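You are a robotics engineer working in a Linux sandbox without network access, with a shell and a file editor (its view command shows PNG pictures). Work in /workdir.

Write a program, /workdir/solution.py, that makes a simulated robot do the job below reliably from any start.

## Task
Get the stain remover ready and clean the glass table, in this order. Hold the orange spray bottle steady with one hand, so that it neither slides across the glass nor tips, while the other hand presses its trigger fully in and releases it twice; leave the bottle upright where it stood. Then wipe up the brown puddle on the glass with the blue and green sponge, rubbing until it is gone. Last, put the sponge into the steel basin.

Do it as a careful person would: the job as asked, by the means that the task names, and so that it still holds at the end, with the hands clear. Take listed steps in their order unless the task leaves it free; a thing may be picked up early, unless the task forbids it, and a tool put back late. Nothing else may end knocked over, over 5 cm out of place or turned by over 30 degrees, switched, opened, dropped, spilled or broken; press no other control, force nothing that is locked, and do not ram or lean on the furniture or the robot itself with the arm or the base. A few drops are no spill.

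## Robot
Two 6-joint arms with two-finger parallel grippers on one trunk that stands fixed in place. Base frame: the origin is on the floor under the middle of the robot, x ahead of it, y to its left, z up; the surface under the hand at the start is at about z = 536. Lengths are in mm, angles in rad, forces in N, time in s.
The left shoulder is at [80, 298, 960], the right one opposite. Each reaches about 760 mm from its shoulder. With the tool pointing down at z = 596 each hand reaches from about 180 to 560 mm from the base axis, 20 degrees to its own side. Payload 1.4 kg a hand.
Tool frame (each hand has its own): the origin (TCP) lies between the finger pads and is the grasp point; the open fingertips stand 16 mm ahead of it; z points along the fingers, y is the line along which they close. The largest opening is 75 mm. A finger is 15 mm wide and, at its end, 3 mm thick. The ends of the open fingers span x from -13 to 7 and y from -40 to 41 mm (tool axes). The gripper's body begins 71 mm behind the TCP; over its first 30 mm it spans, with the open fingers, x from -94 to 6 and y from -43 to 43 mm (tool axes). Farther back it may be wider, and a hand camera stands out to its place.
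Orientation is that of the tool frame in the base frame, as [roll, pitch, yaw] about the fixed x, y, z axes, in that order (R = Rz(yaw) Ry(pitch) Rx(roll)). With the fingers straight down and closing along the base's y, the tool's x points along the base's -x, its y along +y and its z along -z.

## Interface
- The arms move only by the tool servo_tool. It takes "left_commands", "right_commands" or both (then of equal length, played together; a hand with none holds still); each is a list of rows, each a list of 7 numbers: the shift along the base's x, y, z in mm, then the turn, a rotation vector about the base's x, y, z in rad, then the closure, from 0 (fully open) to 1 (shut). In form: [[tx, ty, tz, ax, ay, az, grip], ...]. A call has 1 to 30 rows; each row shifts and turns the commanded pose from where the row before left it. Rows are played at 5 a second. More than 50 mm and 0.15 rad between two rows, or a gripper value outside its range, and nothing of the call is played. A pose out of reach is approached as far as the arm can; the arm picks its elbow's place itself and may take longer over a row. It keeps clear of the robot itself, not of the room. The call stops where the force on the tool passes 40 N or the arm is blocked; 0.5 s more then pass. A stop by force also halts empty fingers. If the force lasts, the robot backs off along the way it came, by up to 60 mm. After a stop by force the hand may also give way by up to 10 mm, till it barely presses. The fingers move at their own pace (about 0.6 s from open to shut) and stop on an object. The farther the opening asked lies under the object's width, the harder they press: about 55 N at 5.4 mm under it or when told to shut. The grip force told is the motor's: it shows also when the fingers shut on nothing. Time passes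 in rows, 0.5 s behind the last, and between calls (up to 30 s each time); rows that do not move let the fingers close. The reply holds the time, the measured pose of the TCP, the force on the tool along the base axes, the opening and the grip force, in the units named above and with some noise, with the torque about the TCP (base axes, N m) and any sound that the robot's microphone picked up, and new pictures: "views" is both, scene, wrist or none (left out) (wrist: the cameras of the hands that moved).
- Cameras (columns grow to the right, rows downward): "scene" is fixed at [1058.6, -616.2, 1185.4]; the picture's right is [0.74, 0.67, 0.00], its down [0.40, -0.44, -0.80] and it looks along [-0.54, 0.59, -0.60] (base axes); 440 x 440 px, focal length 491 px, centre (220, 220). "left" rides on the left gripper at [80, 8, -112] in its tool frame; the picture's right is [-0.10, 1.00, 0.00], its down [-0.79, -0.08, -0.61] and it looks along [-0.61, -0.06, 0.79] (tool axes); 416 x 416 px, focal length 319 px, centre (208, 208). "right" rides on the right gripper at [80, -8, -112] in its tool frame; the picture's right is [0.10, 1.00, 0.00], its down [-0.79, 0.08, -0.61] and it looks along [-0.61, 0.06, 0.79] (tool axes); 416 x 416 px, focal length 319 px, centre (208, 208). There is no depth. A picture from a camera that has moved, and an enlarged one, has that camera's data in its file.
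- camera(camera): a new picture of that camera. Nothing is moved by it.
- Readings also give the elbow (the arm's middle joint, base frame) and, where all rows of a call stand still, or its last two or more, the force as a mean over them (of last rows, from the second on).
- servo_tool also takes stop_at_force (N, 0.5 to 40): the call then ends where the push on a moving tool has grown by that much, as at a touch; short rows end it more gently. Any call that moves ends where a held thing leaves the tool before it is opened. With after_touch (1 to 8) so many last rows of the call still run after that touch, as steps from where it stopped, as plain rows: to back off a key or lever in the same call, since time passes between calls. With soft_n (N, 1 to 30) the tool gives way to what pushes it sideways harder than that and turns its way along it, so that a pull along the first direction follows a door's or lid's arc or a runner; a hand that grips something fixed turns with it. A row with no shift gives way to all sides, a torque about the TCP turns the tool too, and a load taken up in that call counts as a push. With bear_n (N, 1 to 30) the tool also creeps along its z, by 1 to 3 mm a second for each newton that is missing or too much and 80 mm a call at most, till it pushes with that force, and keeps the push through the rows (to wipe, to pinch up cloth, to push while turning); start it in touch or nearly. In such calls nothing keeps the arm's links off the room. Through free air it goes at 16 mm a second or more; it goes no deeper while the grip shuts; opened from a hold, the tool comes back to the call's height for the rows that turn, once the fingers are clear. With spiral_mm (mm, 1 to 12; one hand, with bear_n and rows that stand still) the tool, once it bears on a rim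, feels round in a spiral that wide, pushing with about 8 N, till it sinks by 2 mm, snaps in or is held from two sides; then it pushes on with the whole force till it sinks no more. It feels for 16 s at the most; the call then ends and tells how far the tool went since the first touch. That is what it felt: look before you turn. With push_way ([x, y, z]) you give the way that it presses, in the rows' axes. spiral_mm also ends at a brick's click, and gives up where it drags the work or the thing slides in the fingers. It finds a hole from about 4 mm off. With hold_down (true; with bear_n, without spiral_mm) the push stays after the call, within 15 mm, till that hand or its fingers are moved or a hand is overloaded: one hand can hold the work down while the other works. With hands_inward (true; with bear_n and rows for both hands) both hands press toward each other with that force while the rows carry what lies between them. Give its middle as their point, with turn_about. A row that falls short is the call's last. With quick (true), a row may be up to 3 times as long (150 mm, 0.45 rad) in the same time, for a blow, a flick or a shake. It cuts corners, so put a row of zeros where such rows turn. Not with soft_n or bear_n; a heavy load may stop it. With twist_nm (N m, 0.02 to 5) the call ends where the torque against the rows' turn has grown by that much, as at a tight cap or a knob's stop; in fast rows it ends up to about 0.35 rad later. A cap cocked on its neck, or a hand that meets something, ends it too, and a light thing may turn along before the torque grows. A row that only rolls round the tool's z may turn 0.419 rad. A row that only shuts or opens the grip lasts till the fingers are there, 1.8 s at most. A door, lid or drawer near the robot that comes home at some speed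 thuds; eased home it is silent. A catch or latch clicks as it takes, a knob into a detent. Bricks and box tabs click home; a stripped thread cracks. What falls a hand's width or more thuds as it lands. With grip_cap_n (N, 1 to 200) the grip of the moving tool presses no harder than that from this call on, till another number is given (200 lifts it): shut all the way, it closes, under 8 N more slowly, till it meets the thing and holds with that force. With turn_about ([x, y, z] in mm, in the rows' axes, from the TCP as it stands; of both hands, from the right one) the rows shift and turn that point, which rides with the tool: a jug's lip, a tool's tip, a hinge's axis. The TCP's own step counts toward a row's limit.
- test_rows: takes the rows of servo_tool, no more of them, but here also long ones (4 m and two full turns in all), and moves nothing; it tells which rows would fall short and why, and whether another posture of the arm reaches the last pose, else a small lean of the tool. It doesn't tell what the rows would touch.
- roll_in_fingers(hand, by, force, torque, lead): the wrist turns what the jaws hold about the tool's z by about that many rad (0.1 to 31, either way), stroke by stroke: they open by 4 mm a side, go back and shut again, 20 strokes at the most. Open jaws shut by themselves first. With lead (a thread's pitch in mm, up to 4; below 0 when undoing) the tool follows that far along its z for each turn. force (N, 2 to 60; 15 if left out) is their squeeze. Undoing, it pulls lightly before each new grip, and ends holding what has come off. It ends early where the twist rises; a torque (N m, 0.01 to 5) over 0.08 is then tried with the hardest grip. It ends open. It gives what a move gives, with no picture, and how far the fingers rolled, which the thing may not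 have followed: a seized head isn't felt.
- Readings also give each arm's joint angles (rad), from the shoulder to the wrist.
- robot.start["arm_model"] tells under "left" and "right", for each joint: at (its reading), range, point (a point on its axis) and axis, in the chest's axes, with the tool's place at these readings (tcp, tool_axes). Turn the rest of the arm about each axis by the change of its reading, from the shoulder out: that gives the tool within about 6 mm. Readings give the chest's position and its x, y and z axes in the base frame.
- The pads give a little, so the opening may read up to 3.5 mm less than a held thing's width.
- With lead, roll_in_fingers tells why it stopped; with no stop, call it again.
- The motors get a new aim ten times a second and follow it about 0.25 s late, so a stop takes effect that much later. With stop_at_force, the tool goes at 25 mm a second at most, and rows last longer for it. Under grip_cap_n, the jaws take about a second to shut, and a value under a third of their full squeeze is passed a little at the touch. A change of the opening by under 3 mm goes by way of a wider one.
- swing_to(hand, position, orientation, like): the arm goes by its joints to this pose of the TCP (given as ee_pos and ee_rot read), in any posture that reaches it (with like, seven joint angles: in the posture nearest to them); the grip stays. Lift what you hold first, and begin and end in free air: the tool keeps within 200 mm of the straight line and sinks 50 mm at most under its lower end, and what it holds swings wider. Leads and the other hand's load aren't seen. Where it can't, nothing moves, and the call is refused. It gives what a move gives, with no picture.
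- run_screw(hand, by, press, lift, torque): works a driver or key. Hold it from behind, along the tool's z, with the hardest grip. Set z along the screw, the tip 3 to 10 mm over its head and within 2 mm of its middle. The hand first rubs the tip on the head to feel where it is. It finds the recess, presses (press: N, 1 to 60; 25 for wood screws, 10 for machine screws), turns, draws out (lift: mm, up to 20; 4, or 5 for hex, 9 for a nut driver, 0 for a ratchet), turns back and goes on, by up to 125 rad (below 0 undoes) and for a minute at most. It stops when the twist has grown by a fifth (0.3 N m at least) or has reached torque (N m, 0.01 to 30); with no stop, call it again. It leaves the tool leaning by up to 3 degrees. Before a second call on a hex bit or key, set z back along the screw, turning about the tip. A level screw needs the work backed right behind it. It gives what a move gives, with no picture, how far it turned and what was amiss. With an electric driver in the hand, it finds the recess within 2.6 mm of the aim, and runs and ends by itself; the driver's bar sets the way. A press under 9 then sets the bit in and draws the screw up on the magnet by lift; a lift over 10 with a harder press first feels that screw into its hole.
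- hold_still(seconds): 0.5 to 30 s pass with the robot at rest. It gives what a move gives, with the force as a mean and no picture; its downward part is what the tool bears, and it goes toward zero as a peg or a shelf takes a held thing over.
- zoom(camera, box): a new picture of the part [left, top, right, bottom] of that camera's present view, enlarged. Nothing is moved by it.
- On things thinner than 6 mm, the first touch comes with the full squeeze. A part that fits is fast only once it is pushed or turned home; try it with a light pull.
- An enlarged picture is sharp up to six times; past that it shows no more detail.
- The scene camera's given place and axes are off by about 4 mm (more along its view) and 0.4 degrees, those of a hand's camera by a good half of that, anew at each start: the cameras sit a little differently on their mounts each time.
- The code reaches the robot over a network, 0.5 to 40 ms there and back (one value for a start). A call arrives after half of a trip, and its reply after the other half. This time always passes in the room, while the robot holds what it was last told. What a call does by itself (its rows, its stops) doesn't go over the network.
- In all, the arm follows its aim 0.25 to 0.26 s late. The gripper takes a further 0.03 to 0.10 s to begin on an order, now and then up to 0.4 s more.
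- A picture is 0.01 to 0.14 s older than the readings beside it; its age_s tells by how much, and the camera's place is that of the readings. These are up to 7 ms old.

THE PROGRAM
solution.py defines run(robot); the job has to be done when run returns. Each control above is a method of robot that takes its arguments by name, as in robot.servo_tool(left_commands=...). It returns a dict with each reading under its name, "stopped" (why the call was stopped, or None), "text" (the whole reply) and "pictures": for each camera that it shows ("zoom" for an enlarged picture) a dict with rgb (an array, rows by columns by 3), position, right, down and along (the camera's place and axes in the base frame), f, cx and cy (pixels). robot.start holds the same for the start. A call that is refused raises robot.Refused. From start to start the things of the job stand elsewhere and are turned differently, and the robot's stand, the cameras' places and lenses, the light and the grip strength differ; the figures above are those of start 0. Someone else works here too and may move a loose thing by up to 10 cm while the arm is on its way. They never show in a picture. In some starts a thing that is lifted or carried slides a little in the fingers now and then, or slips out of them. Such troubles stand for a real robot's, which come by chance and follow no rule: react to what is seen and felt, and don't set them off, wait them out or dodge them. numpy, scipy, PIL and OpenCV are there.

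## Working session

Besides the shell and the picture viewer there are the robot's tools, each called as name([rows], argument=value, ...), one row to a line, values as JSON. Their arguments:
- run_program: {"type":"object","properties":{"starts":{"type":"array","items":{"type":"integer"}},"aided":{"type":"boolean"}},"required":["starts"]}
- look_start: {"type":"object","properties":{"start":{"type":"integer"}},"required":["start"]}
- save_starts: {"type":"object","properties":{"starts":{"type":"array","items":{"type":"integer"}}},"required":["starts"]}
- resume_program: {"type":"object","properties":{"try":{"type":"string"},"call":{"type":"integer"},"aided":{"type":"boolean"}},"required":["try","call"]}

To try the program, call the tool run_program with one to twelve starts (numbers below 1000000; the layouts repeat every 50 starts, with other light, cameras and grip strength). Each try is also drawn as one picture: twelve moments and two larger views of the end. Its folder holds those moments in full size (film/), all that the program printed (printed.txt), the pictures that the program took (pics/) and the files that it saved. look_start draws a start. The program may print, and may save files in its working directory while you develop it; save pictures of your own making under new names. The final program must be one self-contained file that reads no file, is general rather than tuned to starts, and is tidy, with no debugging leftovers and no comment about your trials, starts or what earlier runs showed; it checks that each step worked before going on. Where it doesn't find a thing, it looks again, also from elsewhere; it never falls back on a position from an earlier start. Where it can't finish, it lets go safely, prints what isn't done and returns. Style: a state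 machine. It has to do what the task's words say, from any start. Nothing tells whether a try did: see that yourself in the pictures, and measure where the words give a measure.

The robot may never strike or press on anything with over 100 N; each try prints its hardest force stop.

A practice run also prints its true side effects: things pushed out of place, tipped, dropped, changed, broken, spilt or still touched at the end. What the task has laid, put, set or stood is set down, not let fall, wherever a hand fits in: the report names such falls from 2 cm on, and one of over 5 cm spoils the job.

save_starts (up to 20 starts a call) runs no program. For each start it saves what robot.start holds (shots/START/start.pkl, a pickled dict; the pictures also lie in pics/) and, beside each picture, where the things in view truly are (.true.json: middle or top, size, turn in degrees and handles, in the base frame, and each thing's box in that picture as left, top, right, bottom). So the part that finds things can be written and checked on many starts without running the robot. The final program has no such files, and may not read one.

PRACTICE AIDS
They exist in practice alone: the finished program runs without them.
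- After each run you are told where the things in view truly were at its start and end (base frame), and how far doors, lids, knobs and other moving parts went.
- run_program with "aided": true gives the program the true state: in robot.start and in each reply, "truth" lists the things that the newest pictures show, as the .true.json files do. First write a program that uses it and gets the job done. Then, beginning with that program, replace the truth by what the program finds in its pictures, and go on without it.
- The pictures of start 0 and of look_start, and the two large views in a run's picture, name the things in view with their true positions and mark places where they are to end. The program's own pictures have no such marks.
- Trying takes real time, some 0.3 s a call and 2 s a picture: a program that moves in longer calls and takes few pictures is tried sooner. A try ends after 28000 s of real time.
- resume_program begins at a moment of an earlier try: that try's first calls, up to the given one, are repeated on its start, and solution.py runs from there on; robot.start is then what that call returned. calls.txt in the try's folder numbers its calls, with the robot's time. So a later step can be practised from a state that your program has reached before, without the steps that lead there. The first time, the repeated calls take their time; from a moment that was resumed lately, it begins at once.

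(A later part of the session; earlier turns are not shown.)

```bash
cd /workdir; ls; wc -l src/*; cat src/00_head.py src/10_geometry.py src/20_arm.py
```

```text
__pycache__
a.png
build.sh
dev
faults.sh
m0.png
m1.png
m2.png
pics
rect.py
runs
shots
solution.py
src
start0
summ.py
    7 src/00_head.py
  101 src/10_geometry.py
  205 src/20_arm.py
  362 src/30_vision.py
  133 src/40_finding.py
  306 src/50_motion.py
  180 src/60_grasps.py
  149 src/62_sponge.py
  164 src/65_scout.py
  377 src/70_job.py
 1984 total
"""Prime a spray bottle with two hands, wipe up a puddle with a sponge and put the sponge into a basin.

The scene camera finds the things. Each hand then homes in with its own camera by fitting the thing's outline,
which also tells how far the soft arm lies from where it reads. The job itself is the state machine `Job`.
Lengths are in mm, angles in rad and forces in N, in the robot's base frame unless told otherwise.
"""

import collections
import contextlib
import enum
import functools
import itertools
import operator
import re
from dataclasses import dataclass, replace

import cv2
import numpy as np
from scipy.optimize import least_squares
from scipy.spatial import ConvexHull
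from scipy.spatial.distance import cdist
from scipy.spatial.transform import Rotation

TABLE_Z = 536.0
X, Y, UP = np.eye(3)
last = operator.itemgetter(-1)


# --------------------------------------------------------------------------- geometry

def pose(rotation=None, position=(0, 0, 0)):
    """A 4 x 4 rigid transform."""
    result = np.eye(4)
    if rotation is not None:
        result[:3, :3] = rotation
    result[:3, 3] = position
    return result


def turn(vector):
    return Rotation.from_rotvec(np.asarray(vector, float)).as_matrix()


def turn_between(first, second):
    """The rotation vector that takes the first pose's axes to the second's."""
    return Rotation.from_matrix(second[:3, :3] @ first[:3, :3].T).as_rotvec()


def tool_axes(z, x):
    return np.column_stack([x, np.cross(z, x), z])


def apply(transform, points):
    return np.asarray(points, float) @ transform[:3, :3].T + transform[:3, 3]


def swung(transform, pivot, first, second, share=1.0):
    """The pose turned about the pivot by this share of the turn that takes the first direction to the second."""
    axis = np.cross(first, second)
    size = np.linalg.norm(axis) + 1e-12
    rotation = turn(share * np.arctan2(size, np.dot(first, second)) * axis / size)
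    return pose(rotation, pivot - rotation @ pivot) @ transform


def shifted(transform, offset):
    return pose(transform[:3, :3], transform[:3, 3] + offset)


def backed(tool, distance):
    """The tool pose drawn back along its fingers."""
    return shifted(tool, -distance * tool[:3, 2])


def raised(transform, height):
    return shifted(transform, height * UP)


def standing(x, y, yaw):
    return pose(turn(yaw * UP), (x, y, TABLE_Z))


def pointing_down(position, yaw=0.0):
    return pose(turn(yaw * UP) @ tool_axes(-UP, -X), position)


def levelled(place, pivot):
    """Where a thing stands on the table, if it shows at this place to a camera that leans about the pivot."""
    upright = swung(place, pivot, place[:3, 2], UP)
    return standing(*upright[:2, 3], heading(upright))


def heading(transform):
    return np.arctan2(transform[1, 0], transform[0, 0])


def between(first, second, share):
    return pose(turn(share * turn_between(first, second)) @ first[:3, :3],
                first[:3, 3] + share * (second[:3, 3] - first[:3, 3]))


def distance(first, second):
    return float(np.linalg.norm(first[:3, 3] - second[:3, 3]))


def angle(first, second):
    return float(np.linalg.norm(turn_between(first, second)))


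# --------------------------------------------------------------------------- arm model

JOINTS = [0, 1, 3, 4, 5, 6]
OPEN = 75.0


def hand_balls(opening, side):
    """Balls (x, y, z, radius) that cover a hand, in its tool frame; the first four are the fingertips."""
    finger = [(1, 2, 10, 7), (-4, 3, -4, 11), (-4, 6, -26, 12), (-26, 6, -28, 12),
              (-8, 14, -55, 17), (-42, 14, -56, 17), (-78, 14, -62, 17)]
    balls = [(x, s * (opening / 2 + y), z, r) for x, y, z, r in finger for s in (-1, 1)]
    balls += [(x, y, -82, 20) for x in (-12, -44, -76) for y in (-25, 25)]
    balls += [(-44, 0, -115, 32), (-82, 0, -104, 18), (-44, 0, -160, 35),
              (15, 0, -128, 10), (48, 4 * side, -127, 12), (85, 8 * side, -126, 19)]
    return np.array(balls, float)


class Arm:
    """Closed-form kinematics of one arm: base yaw, three pitch joints, wrist yaw and roll."""

    UPPER, FORE, FORE_BEND = 264.0, 252.2, np.arctan2(60, 245)
    SHOULDER, LINK, WRIST = 20.0, 74.0, np.array([-44.0, 0.0, -166.3])
    STEADY_SPAN = UPPER + FORE - 3
    STIFFNESS = np.array([80, 80, 80, 10, 10, 10]) * 1000.0
    HOUSING = np.array([(-70, 0, 0, 35), (-66, 0, -18, 33), (-35, 0, -4, 39), (0, 0, -36, 36)], float)

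    def __init__(self, start, name):
        model = start["arm_model"][name]
        self.side = 1 if name == "left" else -1
        self.low, self.high = np.array(model["range"])[JOINTS].T
        self.root = np.array(start["chest position"]) + [*model["point"][0][:2], 0.0]

    def solve(self, tool):
        """The joint angles for a tool pose, and the room (rad) left to the limits and to a stretched, unsteady arm."""
        x, z = tool[:3, 0], tool[:3, 2]
        wrist = apply(tool, self.WRIST) - self.root
        azimuth = np.arctan2(wrist[1], wrist[0])
        out = np.array([np.cos(azimuth), np.sin(azimuth), 0.0])
        pitch = np.arctan2(-z[2], z @ out)
        yaw = np.arcsin(np.clip(z[1] * out[0] - z[0] * out[1], -1, 1))
        reach = np.hypot(wrist[0], wrist[1]) - self.SHOULDER - self.LINK * np.cos(pitch)
        rise = wrist[2] + self.LINK * np.sin(pitch)
        span = np.hypot(reach, rise)
        a, b = self.UPPER, self.FORE
        shoulder = np.pi / 2 - np.arctan2(rise, reach) - np.arccos(
            np.clip((a * a + span * span - b * b) / (2 * a * span), -1, 1))
        elbow = self.FORE_BEND + np.arccos(np.clip((span * span - a * a - b * b) / (2 * a * b), -1, 1))
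        under = -np.sin(pitch) * out - np.cos(pitch) * UP
        roll = np.arctan2(np.cross(under, x) @ z, under @ x)
        q = np.array([-self.side * azimuth, shoulder, elbow, pitch - shoulder - elbow + np.pi / 2,
                      np.pi / 2 + self.side * yaw, -self.side * roll])
        room = min((q - self.low).min(), (self.high - q).min(), (self.STEADY_SPAN - span) / 100, 1.45 - abs(yaw))
        return q, room

    def nearest(self, tool):
        """The joint angles for a tool pose, which may lean a little at the edge of the reach; else None."""
        q, room = self.solve(tool)
        if room > 0.04:
            return q

        def misfit(trial):
            reached = self.tool(trial)
            return np.concatenate([reached[:3, 3] - tool[:3, 3], 40 * turn_between(reached, tool)])

        low, high = self.low + 0.04, self.high - 0.04
        low[2] = self.FORE_BEND + 0.3
        fit = least_squares(misfit, np.clip(q, low, high), bounds=(low, high))
        return fit.x if np.linalg.norm(fit.fun) < 10 else None

    def chain(self, q):
        """The tool pose, the pose of the wrist's housing, and shoulder, elbow, forearm corner and bend as points."""
        azimuth = -self.side * q[0]
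        out = np.array([np.cos(azimuth), np.sin(azimuth), 0.0])
        left = np.array([-out[1], out[0], 0.0])

        def along(pitch):
            return np.cos(pitch) * out - np.sin(pitch) * UP

        fore = q[1] + q[2] - np.pi / 2
        pitch, yaw, roll = fore + q[3], self.side * (q[4] - np.pi / 2), -self.side * q[5]
        shoulder = self.root + self.SHOULDER * out
        elbow = shoulder + self.UPPER * along(q[1] - np.pi / 2)
        bend = elbow + self.FORE * along(fore - self.FORE_BEND)
        wrist = bend + self.LINK * along(pitch)
        z, under = np.cos(yaw) * along(pitch) + np.sin(yaw) * left, along(pitch + np.pi / 2)
        axes = tool_axes(z, np.cos(roll) * under + np.sin(roll) * np.cross(z, under))
        housing, corner = pose(tool_axes(along(pitch), under), wrist), bend - 200 * along(fore)
        return pose(axes, wrist - axes @ self.WRIST), housing, (shoulder, elbow, corner, bend)

    def tool(self, q):
        return self.chain(q)[0]

    def slack(self, q):
        """How far (rad) friction lets each joint trail its aim; at the shoulder that grows with the reach."""
        reach = np.linalg.norm((apply(self.tool(q), self.WRIST) - self.root)[:2])
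        return np.array([3.0, 3.6 + 0.0225 * reach, 6.5, 3.3, 3.0, 5.0]) / 1000

    def bearing(self, q, point, force):
        """The aims with which the soft joints, held at these angles, push straight down over the point."""
        local, step = apply(np.linalg.inv(self.tool(q)), point), 1e-4
        levers = np.array([apply(self.tool(q + step * joint), local)[2] - point[2] for joint in np.eye(6)]) / step
        return np.clip(q - force * levers / self.STIFFNESS, self.low, self.high)

    def inward(self, place):
        """The level direction from this place toward the shoulder."""
        way = (self.root - place[:3, 3]) * [1, 1, 0]
        return way / np.linalg.norm(way)

    def balls(self, q, opening=OPEN, load=None):
        """Balls that cover the hand, what it holds (given in the tool frame) and the links."""
        tool, housing, (shoulder, elbow, corner, bend) = self.chain(q)
        hand = hand_balls(opening, self.side)
        if load is not None:
            hand = np.vstack([hand, load])
        links = [(*bend, 46), (*elbow, 52)]
        links += [(*(bend + s * (corner - bend)), 40) for s in (0.25, 0.5, 0.75, 1.0)]
        links += [(*(elbow + s * (shoulder - elbow)), 48) for s in (0.25, 0.5)]
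        return np.vstack([placed(tool, hand), placed(housing, self.HOUSING), links])


def placed(transform, balls):
    return np.column_stack([apply(transform, balls[:, :3]), balls[:, 3]])


def gaps(balls, obstacles):
    """How far each obstacle ball is from the nearest of these balls."""
    return (cdist(balls[:, :3], obstacles[:, :3]) - balls[:, None, 3]).min(0) - obstacles[:, 3]


def clearances(balls, obstacles):
    """The room to each obstacle ball, and then to the table, its sides and the robot's chest and column."""
    centres, radii = balls[:, :3], balls[:, 3]
    table = centres[:, 2] - TABLE_Z
    sides = 560 - np.abs(centres[:, 1])
    chest = np.linalg.norm(np.maximum(np.abs(centres - (20, 0, 838)) - (150, 430, 38), 0), axis=1)
    column = np.hypot(centres[:, 0], centres[:, 1]) - 85
    return np.concatenate([gaps(balls, obstacles), [(room - radii).min() for room in (table, sides, chest, column)]])


def unblocked(eye, points, balls):
    """Which points show from the eye past these balls."""
    rays, centres = points - eye, balls[:, :3] - eye
    outside = np.linalg.norm(centres, axis=1) > balls[:, 3] + 5
    shares = np.clip(rays @ centres.T / (rays ** 2).sum(1)[:, None], 0, 1)
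    misses = np.linalg.norm(shares[..., None] * rays[:, None] - centres, axis=2)
    return ~((misses < balls[:, 3]) & outside).any(1)


def plan_routes(arm, begin, end, clearance, margin=25.0):
    """Routes from begin to end, each as joint angles in small steps, along which `clearance(q)` keeps the margin.

    An obstacle that is nearer than the margin to an end of the route may be that near close to this end.
    """
    def leg(first, second):
        steps = int(np.abs(second - first).max() / 0.04) + 1
        return [first + (second - first) * k / steps for k in range(1, steps + 1)]

    ends = [(arm.tool(q), clearance(q)) for q in (begin, end)]

    def is_clear(q):
        tool = arm.tool(q)
        needed = np.min([room - 2 + 0.15 * distance(tool, at) for at, room in ends], axis=0)
        return (clearance(q) >= np.minimum(needed, margin)).all()

    def near(tool, height, inwards):
        for inward in inwards:
            q, room = arm.solve(shifted(tool, height * UP + inward * arm.inward(tool)))
            if room > 0.05:
                return [q]
        return []

    def over(*heights):
        return [q for (at, _), height in zip(ends, heights) if height for q in near(at, height, (0, 40, 80))]

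    def grow(tree, target):
        """Extends the nearest branch toward the target as far as that is clear, and gives the branch."""
        branch = min(tree, key=lambda stops: np.linalg.norm(stops[-1] - target))
        steps = list(itertools.takewhile(is_clear, leg(branch[-1], target)))
        tree += [[*branch, q] for q in steps[::-4]]
        return [*branch, *steps[-1:]]

    def shortened(stops):
        """The fewest of these stops, without the first and the last, that keep the route clear."""
        reach = next(k for k in range(len(stops) - 1, 0, -1) if k == 1 or all(map(is_clear, leg(stops[0], stops[k]))))
        return [] if reach == len(stops) - 1 else [stops[reach], *shortened(stops[reach:])]

    def detours():
        yield from (over(*heights) for heights in ((0, 0), (0, 60), (60, 0), (60, 60)))
        for inward, height, shares in itertools.product((50, -50, 100, -100, 150, 200, 250), (0, 50),
                                                        ([0.5], [0.25, 0.75], [0.1, 0.5, 0.9])):
            yield [q for s in shares for q in near(arm.tool(begin + s * (end - begin)), height, [inward])]
        yield from (over(*heights) for heights in ((0, 130), (130, 0), (130, 130), (220, 220), (300, 300)))
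        chance, trees = np.random.default_rng(0), ([[begin]], [[end]])
        for attempt in range(1500):
            target = begin + chance.uniform(-0.1, 1.1) * (end - begin) + chance.normal(0, 0.2 + attempt % 500 / 1200, 6)
            if arm.solve(arm.tool(target))[1] > 0.1 and (np.clip(target, arm.low, arm.high) == target).all():
                first = grow(trees[attempt % 2], target)
                second = grow(trees[1 - attempt % 2], first[-1])
                if np.allclose(first[-1], second[-1]):
                    yield shortened(second + first[-2::-1] if attempt % 2 else first + second[-2::-1])

    for stops in detours():
        path = [q for a, b in itertools.pairwise([begin, *stops, end]) for q in leg(a, b)]
        if all(map(is_clear, [*stops, *path[::2], *path[1::2]])):
            yield path
```

```bash
cd /workdir; cat src/70_job.py
```

```text
# --------------------------------------------------------------------------- the job

class State(enum.Enum):
    SURVEY = "finding the things"
    AIM = "bringing both hands to the bottle"
    HOLD = "taking hold of the bottle"
    PINCH = "reaching for the trigger"
    PUMP = "working the trigger"
    RELEASE = "letting go of the bottle"
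    FIND_PUDDLE = "finding the puddle"
    PICK = "picking up the sponge"
    WIPE = "wiping"
    HAND_OVER = "setting the sponge down for the other hand"
    INSPECT = "looking for remains"
    STOW = "putting the sponge into the basin"
    VERIFY = "checking the result"
    DONE = "done"


class Job:
    """Each state checks its own work and names the next. After a setback the hands let go and survey anew."""

    PRESSES, MOST_WIPES, MOST_VISITS, MOST_SETBACKS = 2, 5, 20, 5

    def __init__(self, robot):
        self.rig = Rig(robot)
        self.scout = Scout(self.rig)
        self.retreats, self.attempts = {}, {}
        self.holder = self.presser = self.hold = self.pinch = self.bottle_seen = None
        self.carrier = self.picked_at = self.region = self.stains = None
        self.presses = self.wipes = 0
        self.bottle_stayed, self.rubbed, self.stowed = True, False, False

    def run(self):
        steps = {State.SURVEY: self.survey, State.AIM: self.aim, State.HOLD: self.take_hold,
                 State.PINCH: self.reach_trigger, State.PUMP: self.pump, State.RELEASE: self.release,
                 State.FIND_PUDDLE: self.find_puddle, State.PICK: self.pick, State.WIPE: self.wipe,
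                 State.HAND_OVER: self.hand_over, State.INSPECT: self.inspect, State.STOW: self.stow,
                 State.VERIFY: self.verify}
        state, visits, setbacks = State.SURVEY, collections.Counter(), collections.Counter()
        while state is not State.DONE and visits[state] < self.MOST_VISITS and setbacks[state] < self.MOST_SETBACKS:
            visits[state] += 1
            try:
                state = steps[state]()
            except Setback as setback:
                print(f"Setback while {state.value}: {setback}")
                setbacks[state] += 1
                self.recover()
                state = State.SURVEY
        self.let_go()
        self.report()

    def recover(self):
        """Notes the grasps that were tried, so that others come first next time, and takes the hands away."""
        for hand in [*self.attempts]:
            hand.tried.append(self.attempts.pop(hand))
        with contextlib.suppress(Setback):
            self.scout.glance()
        self.let_go()

    def report(self):
        aims = {"the trigger is not pressed twice": self.presses == self.PRESSES,
                "the bottle has not stayed in its place": self.bottle_stayed,
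                "the puddle is not gone": self.stains is not None and not len(self.stains),
                "the sponge is not in the basin": self.stowed}
        missed = [text for text, met in aims.items() if not met]
        print("Not done: " + "; ".join(missed) + "." if missed else "The job is done.")

    # ---- moves that several states share

    def come_near(self, hand, thing, grasp, spared=()):
        """Brings the hand to where it sees the whole thing, clear of the spared balls, and corrects it by that.

        Tells whether the thing has kept its place; if the scene camera shows it elsewhere, that place is noted.
        """
        tool, obstacles = thing.place @ grasp.tool, self.scout.obstacles()
        self.attempts[hand] = tool
        crowd = np.vstack([obstacles, self.rig.other(hand).balls(), *spared])
        ways = reachable(hand, viewpoints(hand, thing, tool), pose(), 0, OPEN, crowd, least_room=0.03, least_gap=4)
        hand.travel_to_first([way.grasp.tool for way in ways], obstacles)
        sighted = self.scout.sight_again(thing)
        if sighted and thing.offset(sighted.place) > 15:
            thing.place = sighted.place
            return False
        seen = hand.recognise(thing.shape, thing.place)
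        if not sighted:
            self.check_place(hand, thing, seen, 35)
        hand.correct(seen, thing.place)
        return True

    def come_before(self, hand, tool):
        self.attempts[hand] = tool
        hand.travel(backed(tool, 55), self.scout.obstacles())

    def home_in(self, hand, thing, grasp, standoffs, leeway):
        """Steers the open hand onto the grasp by its camera, and gives the place at which it sees the thing."""
        tool = thing.place @ grasp.tool
        self.come_before(hand, tool)
        self.retreats[hand] = -55 * tool[:3, 2]
        seen = hand.recognise(thing.shape, thing.place)
        self.check_place(hand, thing, seen, 18)
        for standoff in (*standoffs, 0):
            hand.glide(backed(seen @ grasp.tool, standoff), 8, tolerance=1.0 + 0.02 * standoff)
            seen = hand.recognise(thing.shape, seen, roughly=False)
        return hand.settle(thing.shape, seen, grasp.tool, leeway)

    def set_down(self, hand, tool):
        """Lowers the sponge till it bears at this tool pose, opens the hand and lifts that clear."""
        shape, grasp = hand.load.shape, hand.load.grasp
        hand.glide(raised(tool, 10))
        hand.glide(raised(tool, -4), 4, touching=True)
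        self.scout.sponge = Thing(shape, tool @ np.linalg.inv(grasp))
        self.back_off(hand)
        self.scout.park(hand)

    def back_off(self, hand):
        """Opens the hand and draws it back from what it is at."""
        hand.load = None
        if hand in self.retreats:
            retreat = self.retreats.pop(hand)
            hand.rest()
            hand.set_jaws(OPEN)
            hand.withdraw(retreat)

    def let_go(self):
        """Sets down what is held and takes the hands away, the one that came last first; parks the upper first."""
        for hand in [*reversed(self.retreats)]:
            with contextlib.suppress(Setback):
                if hand.load and hand.holds():
                    hand.withdraw(20 * UP)
                    hand.travel(raised(self.picked_at, LIFT), self.scout.obstacles())
                    self.set_down(hand, self.picked_at)
            with contextlib.suppress(Setback):
                if hand.load and hand.holds():
                    hand.glide(raised(hand.tool, self.picked_at[2, 3] - hand.tool[2, 3]), 4, touching=True)
            with contextlib.suppress(Setback):
                self.back_off(hand)
        for hand in 2 * sorted(self.rig.hands, key=lambda hand: -apply(hand.tool, Arm.WRIST)[2]):
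            with contextlib.suppress(Setback):
                self.scout.park(hand)

    def check_place(self, hand, thing, seen, leeway):
        """Checks that the hand sees the thing near its place; with each attempt the arm itself may be farther off."""
        if thing.offset(levelled(seen, hand.tool[:3, 3])) > leeway + 4 * len(hand.tried):
            raise Setback("the thing has been moved")

    def check_grip(self, hand):
        if not hand.holds():
            raise Setback(f"the sponge is not in the {hand.name} hand")

    # ---- states

    def survey(self):
        for hand in self.rig.hands:
            self.scout.park(hand)
        self.scout.find_bottle()
        self.scout.find_basin()
        self.scout.find_sponge()
        if self.presses < self.PRESSES:
            return State.AIM
        return State.FIND_PUDDLE if self.region is None else State.INSPECT if self.rubbed else State.PICK

    def aim(self):
        """Shares out the work and brings both hands near, the pressing one first, since the other may bar its way."""
        self.let_go()
        bottle, obstacles = self.scout.bottle, self.scout.obstacles(but=self.scout.bottle)
        plans = [(holder, presser, *plan) for holder, presser in itertools.permutations(self.rig.hands)
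                 for plan in plan_pumping(holder, presser, bottle.place, obstacles)]
        if not plans:
            raise Setback("the hands do not both reach the bottle")
        self.holder, self.presser, self.hold, self.pinch, _ = max(plans, key=last)
        way_in = (bottle.place @ self.hold.grasp.tool)[:3, 2]
        approach = [self.hold.balls - [*back * way_in, 0] for back in (0, 35, 70)]
        for hand, grasp, spared in ((self.presser, self.pinch, approach), (self.holder, self.hold.grasp, [])):
            if not self.come_near(hand, bottle, grasp, spared):
                return State.AIM
        return State.HOLD

    def take_hold(self):
        """Refines the plan for the arms as they truly lie, grips the spray head and presses the bottle down."""
        hand, bottle, waiting = self.holder, self.scout.bottle, self.presser.balls()
        plans = plan_pumping(hand, self.presser, bottle.place, self.scout.obstacles(but=bottle))
        plans = [(hold, pinch, score - 3 * angle(hold.grasp.tool, self.hold.grasp.tool) -
                  3 * angle(pinch.tool, self.pinch.tool))
                 for hold, pinch, score in plans if gaps(hold.balls, waiting).min() > 10]
        self.hold, self.pinch, _ = max(plans, key=last, default=(self.hold, self.pinch, 0))
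        hand.correct(self.home_in(hand, bottle, self.hold.grasp, (40,), HOLD_LEEWAY), bottle.place)
        hand.rest()
        hand.set_jaws(0, force=50)
        self.check_hold()
        hand.bear_down(bottle.middle, 12)
        return State.PINCH

    def check_hold(self):
        if abs(self.holder.opening - HEAD_WIDTH) > 4 or self.holder.squeeze < 10:
            raise Setback("the bottle is not held by its head")

    def choose_pinch(self):
        """The best pinch for the arms as they truly lie, which the pressing hand's camera tells anew."""
        hand, bottle = self.presser, self.scout.bottle
        hand.correct(hand.recognise(BOTTLE, bottle.place), bottle.place)
        hold = replace(self.hold, balls=self.holder.balls(), read=self.holder.arm.balls(self.holder.q, HEAD_WIDTH))
        options = teamed(hold, pinches_beside(hand, bottle.place, self.scout.obstacles(but=bottle)))
        options.sort(key=lambda option: 3 * angle(option[0].tool, self.pinch.tool) - last(option))
        return next((pinch for pinch, _ in options[:20] if hand.can_enter(bottle.place @ pinch.tool)), self.pinch)

    def reach_trigger(self):
        """Puts the fingers round trigger and neck. The wrist's play differs by posture, so it chooses twice."""
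        hand, bottle = self.presser, self.scout.bottle
        self.pinch = self.choose_pinch()
        self.come_before(hand, bottle.place @ self.pinch.tool)
        self.pinch = self.choose_pinch()
        self.bottle_seen = self.home_in(hand, bottle, self.pinch, (40, 22), PINCH_LEEWAY)
        return State.PUMP

    def work_trigger(self, widths, spans):
        """Takes the fingers through these widths, and the hand along as the spans over neck and trigger ask.

        The hand is aimed a little high, since the slanting trigger pushes it down.
        """
        hand, pinch = self.presser, self.pinch
        tools = [shifted(pinch.tool, (span - pinch.released) / 2 * pinch.across + 1.5 * UP) for span in spans]
        hand.follow([hand.joints_for(self.bottle_seen @ tool) for tool in tools],
                    [closure_for(width) for width in widths], touching=True, lead=0.9, grip_cap_n=45)

    def squeeze_trigger(self):
        """Shuts the fingers in steps of over 3 mm, since the jaws reach a nearer width by way of a wider one."""
        pinch = self.pinch
        self.presser.set_jaws(pinch.released + 6)
        widths = np.append(np.arange(pinch.released + 1, 34, -5), 30)
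        self.work_trigger(widths, np.clip(widths + 1.5, pinch.pressed - 1, pinch.released))

    def ease_trigger(self):
        """Opens the fingers with the hand ahead of them, or the trigger's spring would push the bottle along.

        They pause at the released width, at which the rear finger still keeps the neck in its place.
        """
        pinch = self.pinch
        travel = (pinch.released - pinch.pressed) * np.array([1, 2, 3, 3, 3, 3, 3]) / 3
        spans = np.minimum(pinch.pressed + travel + 4.5, pinch.released + 2)
        self.work_trigger([30, 30, *self.presser.opening + travel, OPEN],
                          [pinch.pressed + 1, pinch.pressed + 1, *spans, spans[-1]])

    def pump(self):
        hand, pinch = self.presser, self.pinch
        self.check_hold()
        self.squeeze_trigger()
        if hand.opening < 33:
            hand.rest()
            hand.withdraw(self.retreats.pop(hand))
            hand.set_jaws(OPEN)
            raise Setback("the fingers have slipped past the trigger")
        fully_in = hand.squeeze > 25 and hand.opening < pinch.pressed + 3
        self.presses += fully_in
        self.ease_trigger()
        if not fully_in:
            raise Setback("the trigger did not go fully in")
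        if hand.opening < pinch.released + 4:
            raise Setback("the trigger is not released")
        if self.presses == self.PRESSES:
            return State.RELEASE
        seen = hand.recognise(BOTTLE, self.bottle_seen, roughly=False)
        self.bottle_seen = hand.settle(BOTTLE, seen, pinch.tool, PINCH_LEEWAY)
        return State.PUMP

    def release(self):
        self.back_off(self.presser)
        self.back_off(self.holder)
        stood = self.scout.bottle.place
        seen = self.holder.recognise(BOTTLE, stood)
        self.bottle_stayed = distance(seen, stood) < 15 and angle(seen, stood) < 0.2
        self.let_go()
        return State.FIND_PUDDLE if self.bottle_stayed else State.SURVEY

    def find_puddle(self):
        self.region, self.stains = self.scout.find_puddle()
        return State.PICK

    def plan_wipe(self, hand, load, points):
        margin = max(24 - 4 * self.wipes, 10)
        return plan_wipe(hand, load, points, self.scout.obstacles(but=self.scout.sponge), margin)

    def plan_stowing(self, hand, load):
        return plan_stowing(hand, load, self.scout.basin, self.scout.obstacles(but=self.scout.sponge))

    def pick(self):
        sponge, obstacles = self.scout.sponge, self.scout.obstacles(but=self.scout.sponge)
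        if len(self.stains) and self.wipes < self.MOST_WIPES:
            then, use = State.WIPE, functools.partial(self.plan_wipe, points=self.stains[::4])
        else:
            then, use = State.STOW, self.plan_stowing
        plan = plan_pick(self.rig.hands, sponge, obstacles, use)
        if not plan:
            self.wipes += then is State.WIPE
            then, plan = State.HAND_OVER, plan_pick(self.rig.hands, sponge, obstacles, lambda hand, load: [0])
        if not plan:
            if not len(self.stains) and self.scout.sponge_is_in_basin():
                return State.VERIFY
            raise Setback("no hand reaches the sponge")
        hand, grasp, _ = plan
        self.scout.park(self.rig.other(hand))
        if not self.come_near(hand, sponge, grasp) or hand.room(sponge.place @ grasp.tool) < 0.03:
            return State.PICK
        seen = self.home_in(hand, sponge, grasp, (35,), SPONGE_LEEWAY)
        hand.rest()
        hand.level_on(seen)
        self.carrier, self.picked_at, self.retreats[hand] = hand, hand.tool, 70 * UP
        hand.set_jaws(held_width(sponge.shape), force=18)
        hand.load, self.scout.sponge = grasp.load, None
        hand.withdraw(LIFT * UP)
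        self.check_grip(hand)
        return then

    def wipe(self):
        hand, points = self.carrier, self.stains
        self.scout.glance()
        depth = min(7 + 3 * self.wipes, 14)
        for _ in range(3):
            plan = self.plan_wipe(hand, hand.load, points) if len(points) else None
            if not plan or not plan[1].any():
                break
            tools, covered, _ = plan
            hand.travel(raised(tools[0], LIFT), self.scout.obstacles())
            hand.glide(raised(tools[0], 8))
            hand.glide(raised(tools[0], -depth), 4, touching=True)
            hand.follow([hand.joints_for(aim) for aim in pressed_down(hand.arm, tools, depth)], touching=True)
            hand.glide(raised(tools[-1], LIFT))
            self.check_grip(hand)
            points = points[~covered]
        self.wipes, self.rubbed = self.wipes + 1, True
        return State.HAND_OVER

    def hand_over(self):
        giver, scout = self.carrier, self.scout
        taker, obstacles = self.rig.other(giver), scout.obstacles()
        takings = list(sponge_grasps(giver.load.shape, leans=[0]))
        takings = [replace(grasp, merit=grasp.merit + last(plan)) for grasp in takings
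                   if (plan := self.plan_stowing(taker, grasp.load))] or takings
        wet = Stains.GRID[self.region]
        ground = np.vstack([wet, apply(scout.basin.place, ring(0, 60, 60)), scout.bottle.place[:3, 3],
                            self.picked_at[:3, 3]])
        places = plan_handover(giver, taker, takings, ground, wet, obstacles)
        above = giver.travel_to_first([raised(place @ giver.load.grasp, LIFT) for place in places], obstacles)
        self.check_grip(giver)
        self.set_down(giver, raised(above, -LIFT))
        scout.find_sponge()
        return State.INSPECT

    def inspect(self):
        self.stains, self.rubbed = self.scout.find_remains(self.region), False
        return State.PICK

    def stow(self):
        hand, scout = self.carrier, self.scout
        basin = scout.basin
        plan = self.plan_stowing(hand, hand.load)
        if not plan:
            raise Setback(f"the {hand.name} hand does not reach into the basin")
        hand.travel(raised(plan[0], OVER_RIM), scout.obstacles())
        self.check_grip(hand)
        scout.glance()
        if distance(scout.basin.place, basin.place) > 15:
            return State.STOW
        self.retreats[hand] = OVER_RIM * UP
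        self.set_down(hand, plan[0])
        return State.VERIFY

    def verify(self):
        self.scout.glance()
        self.stowed = self.scout.sponge_is_in_basin()
        if not self.stowed:
            raise Setback("the sponge does not show in the basin")
        return State.DONE


def run(robot):
    Job(robot).run()
```

```bash
cd /workdir; cat src/50_motion.py src/60_grasps.py
```

```text
# --------------------------------------------------------------------------- moving

class Setback(Exception):
    """A step did not work out; it may be tried again."""


@dataclass
class Load:
    """What a hand holds, and the tool's pose in that thing's frame."""

    shape: Shape
    grasp: np.ndarray

    @property
    def balls(self):
        return placed(np.linalg.inv(self.grasp), self.shape.balls)


class Hand:
    """Drives one arm and its camera.

    The joints stick, so each is aimed past its goal by its slack. The tool lies off its reading by `twist` and
    `shift`, as the camera last measured them; all poses given to a hand or told by it have that error taken out.
    """

    FINEST_STEP = np.array([1.2, 1.2, 2.0, 2.5, 3.0, 6.0]) / 1000

    def __init__(self, rig, name):
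        self.rig, self.name = rig, name
        self.arm = Arm(rig.robot.start, name)
        self.command, self.closure = self.reported, 0.0
        self.twist, self.shift = np.eye(3), np.zeros(3)
        self.load, self.tried = None, []
        self.camera = Camera(rig.robot.start["pictures"][name])
        self.mount = np.linalg.inv(self.reported) @ self.camera.place
        self.mount_errors = [(np.zeros(3), 0.01)]

    @property
    def reported(self):
        reading = self.rig.reading
        return pose(Rotation.from_euler("xyz", reading[self.name + "_ee_rot"]).as_matrix(),
                    reading[self.name + "_ee_pos"])

    @property
    def tool(self):
        return self.truly(self.reported)

    @property
    def q(self):
        return self.arm.solve(self.reported)[0]

    @property
    def opening(self):
        return self.rig.reading[self.name + "_opening"]

    @property
    def squeeze(self):
        return self.rig.reading[self.name + "_grip_force"]

    @property
    def cargo(self):
        return None if self.load is None else self.load.balls

    def holds(self):
        """Whether the fingers press on the load. They may ease off it for a moment, so a no is read again."""
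        for _ in range(4):
            if self.squeeze > 2 and self.opening > held_width(self.load.shape) - 6:
                return True
            self.rig.call("hold_still", seconds=0.5)
        return False

    def balls(self, q=None):
        """Balls over the arm as it truly lies when it reads these joint angles, or its present ones."""
        tool = self.tool if q is None else self.truly(self.arm.tool(q))
        return self.arm.balls(self.arm.solve(tool)[0], self.opening, self.cargo)

    def truly(self, read):
        return pose(self.twist @ read[:3, :3], read[:3, 3] + self.shift)

    def as_read(self, tool):
        return pose(self.twist.T @ tool[:3, :3], tool[:3, 3] - self.shift)

    def room(self, tool):
        return self.arm.solve(self.as_read(tool))[1]

    def rows(self, aims, closures):
        """The robot's arguments for going on from the commanded pose through these poses."""
        rows = [[*(aim - begin)[:3, 3], *turn_between(begin, aim), closure]
                for begin, aim, closure in zip([self.command, *aims], aims, closures)]
        return {self.name + "_commands": np.round(rows, 6).tolist()}

    def play(self, aims, closures, retries=25, **options):
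        """Commands these tool poses, as the robot reads them, one a row.

        The robot also stops for a held thing that has only eased off a pad for a moment; unless the hand is stuck,
        the move then goes on. Where it stops or falls short, it takes up its commanded pose anew from where it is.
        """
        steps = []
        for begin, aim, closure in zip([self.command, *aims], aims, closures):
            count = int(max(distance(begin, aim) / 48, angle(begin, aim) / 0.145)) + 1
            steps += [(between(begin, aim, k / count), closure) for k in range(1, count + 1)]
        for first in range(0, len(steps), 30):
            part = steps[first:first + 30]
            reply = self.rig.call("servo_tool", **self.rows(*zip(*part)), **options)
            stop, (aim, self.closure) = reply["stopped"], part[-1]
            self.command = self.reported if stop or "out of reach" in reply["text"] else aim
            eased = re.search(r"row (\d+).*left the tool", stop or "")
            rest = steps[first + int(eased[1]) - 1:] if eased and retries else None
            if rest and angle(self.reported, rest[0][0]) < 0.35 and (self.load is None or self.holds()):
                self.play(*zip(*rest), retries - 1, **options)
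                return
            if stop or distance(self.command, aim) > 20:
                raise Setback(f"the {self.name} arm {stop or 'fell short'}")

    def follow(self, path, closures=None, touching=False, lead=1.0, **options):
        """Takes the arm through these joint angles, one set a row, each aimed `lead` times its slack ahead.

        In free air, where the joints come to rest tells what the robot truly holds as its commanded pose.
        """
        goal, way, aims = self.q, np.zeros(6), []
        for q in path:
            moves = np.abs(q - goal) > self.FINEST_STEP
            goal, way, slack = np.where(moves, q, goal), np.where(moves, np.sign(q - goal), way), self.arm.slack(q)
            aims.append(np.clip(goal + lead * way * slack, self.arm.low, self.arm.high))
        self.play([self.arm.tool(aim) for aim in aims], closures or [self.closure] * len(aims), **options)
        if not touching:
            held = self.q + np.where(way != 0, way * slack, np.clip(aims[-1] - self.q, -slack, slack))
            self.command = between(self.command, self.arm.tool(held), 0.3)

    def joints_for(self, tool):
        q = self.arm.nearest(self.as_read(tool))
        if q is None:
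            raise Setback(f"the {self.name} arm does not reach there")
        return q

    def glide(self, goal, step=10.0, tolerance=None, touching=False):
        """Moves in a straight line and, with a tolerance (mm), corrects till it is there."""
        begin = self.tool
        count = int(max(distance(begin, goal) / step, angle(begin, goal) / 0.1)) + 1
        path = [self.joints_for(between(begin, goal, k / count)) for k in range(1, count + 1)]
        self.follow(path, touching=touching)
        aim = self.arm.tool(path[-1])
        for attempt in range(6 if tolerance else 0):
            if max(distance(self.reported, aim), 60 * angle(self.reported, aim)) < tolerance + 0.35 * attempt:
                break
            self.follow(path[-1:], lead=0.9)

    def withdraw(self, offset):
        """Moves straight by the offset, or by as much of it as the arm reaches."""
        for share in (1.0, 0.7, 0.4):
            if self.arm.nearest(shifted(self.reported, share * offset)) is not None:
                self.glide(shifted(self.tool, share * offset))
                return

    def can_follow(self, path):
        """Whether the robot, which keeps clear of itself, takes the arm along these joint angles."""
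        aims = [self.arm.tool(q) for q in path[::-(len(path) // 30 + 1)][::-1]]
        return "short" not in self.rig.call("test_rows", **self.rows(aims, [self.closure] * len(aims)))["text"]

    def can_enter(self, tool):
        """Whether the arm can come onto this tool pose along its fingers."""
        path = [self.arm.nearest(self.as_read(backed(tool, back))) for back in (40, 20, 0)]
        return all(q is not None for q in path) and self.can_follow(path)

    def route(self, goal, obstacles):
        """Joint angles in small steps that lead to the goal past the obstacles, or None."""
        try:
            end = self.joints_for(goal)
        except Setback:
            return None
        paths = plan_routes(self.arm, self.q, end, lambda q: clearances(self.balls(q), obstacles))
        return next(filter(self.can_follow, itertools.islice(paths, 6)), None)

    def travel_to_first(self, goals, obstacles):
        """Moves to the first of these goals that has a route clear of the obstacles and the other arm, and gives it."""
        obstacles = np.vstack([obstacles, self.rig.other(self).balls()])
        for goal in goals[:15]:
            path = self.route(goal, obstacles)
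            if path:
                self.follow(path[1:-3:2] + path[-3:])
                return goal
        raise Setback(f"the {self.name} arm has no free route")

    def travel(self, goal, obstacles):
        self.travel_to_first([goal], obstacles)

    def rest(self):
        """Aims each joint where it is, so that its friction holds it either way."""
        self.play([self.reported], [self.closure])

    def bear_down(self, point, force):
        """Presses what the fingers hold onto the table, over this point, till the hand is moved again."""
        aims = [self.arm.bearing(self.q, point - self.shift, share * force) for share in (0.3, 0.6, 1, 1)]
        self.play([self.arm.tool(aim) for aim in aims], [self.closure] * len(aims))

    def set_jaws(self, opening, force=None):
        options, rows = ({}, 3) if force is None else ({"grip_cap_n": force}, 7)
        self.play([self.command] * rows, [closure_for(opening)] * rows, **options)

    def check_mount(self, picture):
        """Notes how far the open fingers show from where the camera's stated place puts them."""
        view, tool = View(picture), self.reported
        view.seen[int(view.project(apply(tool, (7, 0, -22)))[1]):] = 0
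        spread = np.array([3, 3, 3, 0.001, 0.001, 0.001])
        place, found = fit_shape(fingers_shape(self.opening), view, tool, spread, (10, 6, 4, 3))
        self.mount_errors.append((apply(np.linalg.inv(tool), place[:3, 3]), found ** 4))

    def eye_at(self, tool):
        errors, weights = zip(*self.mount_errors)
        return tool @ shifted(self.mount, -np.average(errors, 0, weights))

    def look(self):
        picture = self.rig.picture("camera", camera=self.name)
        if self.opening > OPEN - 3 and len(self.mount_errors) < 6:
            self.check_mount(picture)
        gripper = picture["rgb"][-70:-5, 60:-60]
        view = View(picture, colour_cast(gripper))
        view.place = self.eye_at(self.tool)
        view.hide(self.tool, hand_solids(self.opening), 0.02)
        view.hide_balls(self.rig.other(self).balls())
        if self.load:
            view.hide(self.tool @ np.linalg.inv(self.load.grasp), self.load.shape.solids, 0.04)
        return view

    def facing(self, tool, point, share):
        """The tool pose turned by this share of what brings the point into the free middle of the hand's picture."""
        eye = self.eye_at(tool)
        return swung(tool, eye[:3, 3], eye[:3, :3] @ (0, -0.18, 1), point - eye[:3, 3], share)

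    def recognise(self, shape, guess, view=None, roughly=True):
        """The place at which the hand sees a thing, of which it has a rough or a close guess."""
        view = view or self.look()
        if roughly:
            place, score = max((fit_shape(shape, view, start, np.array([12, 12, 12, 0.06, 0.06, 0.08]))
                                for start in (guess, slide_onto(shape, view, guess, 70))), key=last)
        else:
            place, score = fit_shape(shape, view, guess, np.array([3, 3, 3, 0.02, 0.02, 0.02]), (12, 8, 5, 4, 3, 3))
        if score < (0.55 if roughly else 0.45):
            raise Setback(f"the {self.name} hand does not see the {shape.tint} thing where it was")
        return place

    def settle(self, shape, seen, grasp, leeway):
        """Corrects the hand till it is within the leeway (mm along its axes) of its grasp on the thing it sees."""
        for share in (0.5, 0.65, 0.8, 1.0, 1.3):
            miss = apply(np.linalg.inv(seen @ grasp), self.tool[:3, 3])
            if (np.abs(miss) < share * np.array(leeway)).all():
                return seen
            self.glide(seen @ grasp, 8, tolerance=1.0)
            seen = self.recognise(shape, seen, roughly=False)
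        raise Setback(f"the {self.name} hand stays {np.linalg.norm(miss):.0f} mm off its grasp")

    def correct(self, seen, place):
        """Takes the hand to lie so that a thing which shows at `seen` is at `place`."""
        tool = place @ np.linalg.inv(seen) @ self.tool
        self.twist, self.shift = tool[:3, :3] @ self.reported[:3, :3].T, tool[:3, 3] - self.reported[:3, 3]

    def level_on(self, seen):
        """Corrects the hand's lean and height by a thing that stands on the table, and gives the thing's place."""
        place = levelled(seen, self.tool[:3, 3])
        self.correct(seen, place)
        return place


def closure_for(opening):
    return float(np.clip(1 - opening / OPEN, 0, 1))


class Rig:
    """The robot with its newest readings."""

    def __init__(self, robot):
        self.robot = robot
        self.reading = dict(robot.start)
        self.camera = View(robot.start["pictures"]["scene"])
        self.cast = colour_cast(self.camera.sample(self.camera.colour, self.camera.project(WORK_AREA)))
        self.left, self.right = Hand(self, "left"), Hand(self, "right")
        self.hands = (self.left, self.right)

    def other(self, hand):
        return self.right if hand is self.left else self.left

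    def call(self, control, **arguments):
        try:
            reply = getattr(self.robot, control)(**arguments)
        except self.robot.Refused as refusal:
            raise Setback(f"{control} was refused: {refusal}") from refusal
        self.reading.update(reply)
        return reply

    def picture(self, control, **arguments):
        return next(iter(self.call(control, **arguments)["pictures"].values()))

    def look(self, around=None, radius=0.0):
        """The scene camera's view, or its part within the radius of a point, without what the arms hide."""
        if around is None:
            picture = self.picture("camera", camera="scene")
        else:
            half = np.clip(radius * self.camera.focal / self.camera.depth(around), 30, self.camera.size.min() / 2)
            middle = np.clip(self.camera.project(around), half, self.camera.size - half)
            picture = self.picture("zoom", camera="scene", box=[*(middle - half).tolist(), *(middle + half).tolist()])
        view = View(picture, self.cast, fixed=True)
        for hand in self.hands:
            view.hide_balls(hand.balls() + [0, 0, 0, 6])
        return view


# --------------------------------------------------------------------------- grasps on the bottle

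HEAD_WIDTH = 24.0
TRIGGER_PIVOT, TRIGGER_TURN = np.array([34.5, 0, 203]), np.radians(20)
TRIGGER_FACE = np.array([(12.1 - drop / 6.5, y, -28.5 - drop) for drop in (0, 6.5, 13, 19.5) for y in (-6, 0, 6)])
HOLD_STANDOFF, PINCH_STANDOFF = 50.0, 45.0
HOLD_LEEWAY, PINCH_LEEWAY = (4.0, 2.0, 4.0), (2.6, 2.6, 2.6)
LEAST_MARGIN, AMPLE_MARGIN = 2.0, 7.5


@dataclass
class Grasp:
    """A tool pose in a thing's own frame, and how good it is (higher is better)."""

    tool: np.ndarray
    merit: float


@dataclass
class Pinch(Grasp):
    """A grasp round trigger and neck: its way toward the trigger, and its widths before and after the press."""

    across: np.ndarray
    released: float
    pressed: float


def head_holds():
    """Holds across the spray head, from above, behind or the front. From right above, the head hides the bottle."""
    for degrees, flip, ahead in itertools.product(range(-90, 91, 10), (1, -1), (-22, -14, -6, 5, 17, 28, 37)):
        if flip * degrees <= 10:
            pitch = np.radians(degrees)
            z = np.sin(pitch) * X - np.cos(pitch) * UP
            x = flip * (np.cos(pitch) * X + np.sin(pitch) * UP)
            spot = np.array([ahead, 0, 209 + ahead / 8]) - 5 * z
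            hidden = -55 < (spot + 80 * x - 140 * z)[0] < 65
            merit = -abs(flip * degrees + 15) / 50 - abs(ahead + degrees / 10) / 15 - 3 * hidden
            yield Grasp(pose(tool_axes(z, x), spot), merit)


def pad_margin(points):
    """How far these points (tool frame) lie inside the part of a finger's face that grips well."""
    x, z = points[..., 0], points[..., 2]
    return np.minimum(np.minimum(16 - z, 7 - x), (x + 5 + 0.7 * (16 - z)) / 1.3)


@functools.cache
def finger_face():
    """Points (tool frame) on the face and along the outer edges of the finger on the +y side, when it is shut."""
    def inner(z):
        return np.interp(z, (-40, -20, 16), (3, 2, 0))

    def outer(z):
        return np.interp(z, (-40, -20, 16), (17, 8, 3))

    face = [(x, inner(z), z) for z in range(16, -57, -6) for x in (*range(7, z - 21, -8), z - 21)]
    return np.array(face + [(x, outer(z), z) for z in range(16, -39, -6) for x in (7, z - 21)])


@functools.cache
def bottle_walls():
    """The planes that bound shoulder, nozzle, head and tail, which a pinch must not touch."""
    body, nozzle, head, tail = (BOTTLE.solids[k] for k in (0, 4, -2, -1))
    return [np.unique(ConvexHull(solid).equations.round(2), axis=0)
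            for solid in (body[body[:, 2] > 100], nozzle, head, tail)]


def pinch_axes(camera, slope, swing, roll):
    """The axes of a hand that comes from the bottle's left, and the way from its rear finger to its front one."""
    turned = Rotation.from_euler("yxz", [-roll, slope, -swing], degrees=True).as_matrix()
    return turned @ tool_axes(-Y, camera * UP), turned @ X


@functools.cache
def seat_pinch(camera, slope, swing, roll):
    """Where fingers that lie so cover trigger and neck and have the most room to the rest; None if there is little."""
    axes, across = pinch_axes(camera, slope, swing, roll)
    spots = np.array([height * UP - depth * axes[:, 2] for height in range(141, 169, 2) for depth in range(-10, 13, 2)])
    back = -across * (1, 1, 0) / np.hypot(*across[:2])
    neck = np.array([back * (16.4 if z > 161 else 13.5) + z * UP for z in range(142, 180, 4)])

    def touch(points, way, middle=slice(None)):
        margins = pad_margin((points - spots[:, None]) @ axes)
        covered = margins >= np.minimum(-3, margins.max(1, keepdims=True))
        return margins[:, middle].max(1), np.where(covered, (points - spots[:, None]) @ way, -np.inf).max(1)

    def room(middle, opening):
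        points = middle + np.vstack([finger_face() * (1, s, 1) + s * opening / 2 * Y for s in (-1, 1)]) @ axes.T
        return min((points @ wall[:, :3].T + wall[:, 3]).max(1).min() for wall in bottle_walls())

    ridge = TRIGGER_FACE[:, 1] == 0
    on_neck, rears = touch(neck, -across)
    on_trigger, fronts = touch(TRIGGER_PIVOT + TRIGGER_FACE, across, ridge)
    on_pressed, presseds = touch(TRIGGER_PIVOT + TRIGGER_FACE @ turn(TRIGGER_TURN * Y).T, across, ridge)
    covers = np.minimum(np.min([on_neck - 1, on_trigger, 0.8 * on_pressed], 0), AMPLE_MARGIN)
    best, pinch = LEAST_MARGIN, None
    for margin, spot, rear, front, pressed in zip(covers, spots, rears, fronts, presseds):
        for reach, opening in ((pressed, pressed + rear), (front, front + rear), (front, OPEN)):
            if margin > best:
                margin = min(margin, room(spot + (reach - rear) / 2 * across, opening))
        if margin > best:
            merit = -45 / margin - abs(roll) / 12 - (swing / 15) ** 2 - abs(slope) / 30
            best, pinch = margin, Pinch(pose(axes, spot + (front - rear) / 2 * across), merit,
                                        across, front + rear, pressed + rear)
    return pinch


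def trigger_pinches(hand, bottle):
    """Pinches from either side that the hand may reach, with one finger before the trigger and one behind the neck."""
    swings, rolls = range(-21, 36, 7), range(-20, 21, 10)
    camera_above = itertools.product([1], range(-16, 57, 8), swings, rolls)
    camera_below = itertools.product([-1], range(-16, 21, 4), swings, rolls)
    for lie, mirror in itertools.product([*camera_above, *camera_below], (np.eye(3), np.diag([1, -1, 1]))):
        axes = mirror @ pinch_axes(*lie)[0] @ mirror
        pinch = hand.room(bottle @ pose(axes, (14, 0, 157))) > -0.05 and seat_pinch(*lie)
        if pinch:
            yield replace(pinch, tool=pose(axes, mirror @ pinch.tool[:3, 3]), across=mirror @ pinch.across)


@dataclass
class Option:
    """A grasp that a hand can take: its score, and the balls over the arm as it truly lies and as it reads."""

    grasp: Grasp
    score: float
    balls: np.ndarray
    read: np.ndarray


def reachable(hand, grasps, place, standoff, opening, obstacles, least_room=0.04, least_gap=12, ample_room=0.0):
    """The options among these grasps on a thing at this place, best first. With less than ample room, the arm sways."""
    options = []
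    for grasp in grasps:
        tool = place @ grasp.tool
        room = hand.room(tool)
        if room > least_room and (outer_room := hand.room(backed(tool, standoff))) > -0.15:
            q = hand.arm.solve(tool)[0]
            balls = hand.arm.balls(q, opening)
            swept = np.vstack([balls[4:], balls[4:] - [*standoff * tool[:3, 2], 0]])
            gap = min(clearances(swept, obstacles).min(), gaps(balls[:4], obstacles).min())
            if gap > least_gap:
                crossing = max(0.0, q[0] - 0.8)
                repeats = sum(distance(tool, old) < 30 and angle(tool, old) < 0.25 for old in hand.tried)
                ease = 14 * min(room, 0.3) + 6 * min(outer_room, 0.05) - 30 / min(gap, 35)
                ease -= 80 * max(ample_room - room, 0)
                options.append(Option(grasp, grasp.merit + ease - 8 * crossing - 4 * repeats, balls,
                                      placed(hand.as_read(tool) @ np.linalg.inv(tool), balls)))
    return sorted(options, key=lambda option: -option.score)


def viewpoints(hand, thing, tool):
    """Tool poses before this one from which the hand's camera sees the whole thing, and best at a slant."""
    centre = raised(thing.place, thing.shape.size[2] / 2)[:3, 3]
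    asides = itertools.product((-1, 0, 1), (-1, 0, 1), (0, 1))
    for back, share, aside in itertools.product((170, 130, 100, 75, 50), (1, 0.7, 0.35, 0), asides):
        spot = hand.facing(shifted(backed(tool, back), 45 * np.array(aside)), centre, share)
        sight = centre - hand.eye_at(spot)[:3, 3]
        steep = np.hypot(*sight[:2]) < 0.35 * abs(sight[2])
        yield Grasp(spot, 4 * share - abs(back - 130) / 25 - 2.5 * np.linalg.norm(aside) - 4 * steep)


def pinches_beside(presser, bottle, obstacles):
    return reachable(presser, trigger_pinches(presser, bottle), bottle, PINCH_STANDOFF, OPEN, obstacles, 0.015, 5)


def teamed(hold, pinches):
    """The pinches that keep clear of the holding arm, each with the pair's score.

    The robot keeps its arms apart by their readings, so they need room as they read, too.
    """
    spaced = ((pinch, gaps(hold.balls, pinch.balls).min(), gaps(hold.read, pinch.read).min()) for pinch in pinches)
    return [(pinch.grasp, hold.score + pinch.score - 45 / min(gap, 22) - max(0, 4 - read_gap) / 3)
            for pinch, gap, read_gap in spaced if gap > 4]


def plan_pumping(holder, presser, bottle, obstacles):
    """The ways in which these hands can share the work: (hold, pinch, score)."""
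    holds = reachable(holder, head_holds(), bottle, HOLD_STANDOFF, HEAD_WIDTH, obstacles, 0.015)
    pinches = pinches_beside(presser, bottle, obstacles) if holds else []
    return [(hold, pinch, score) for hold in holds for pinch, score in teamed(hold, pinches)]
```

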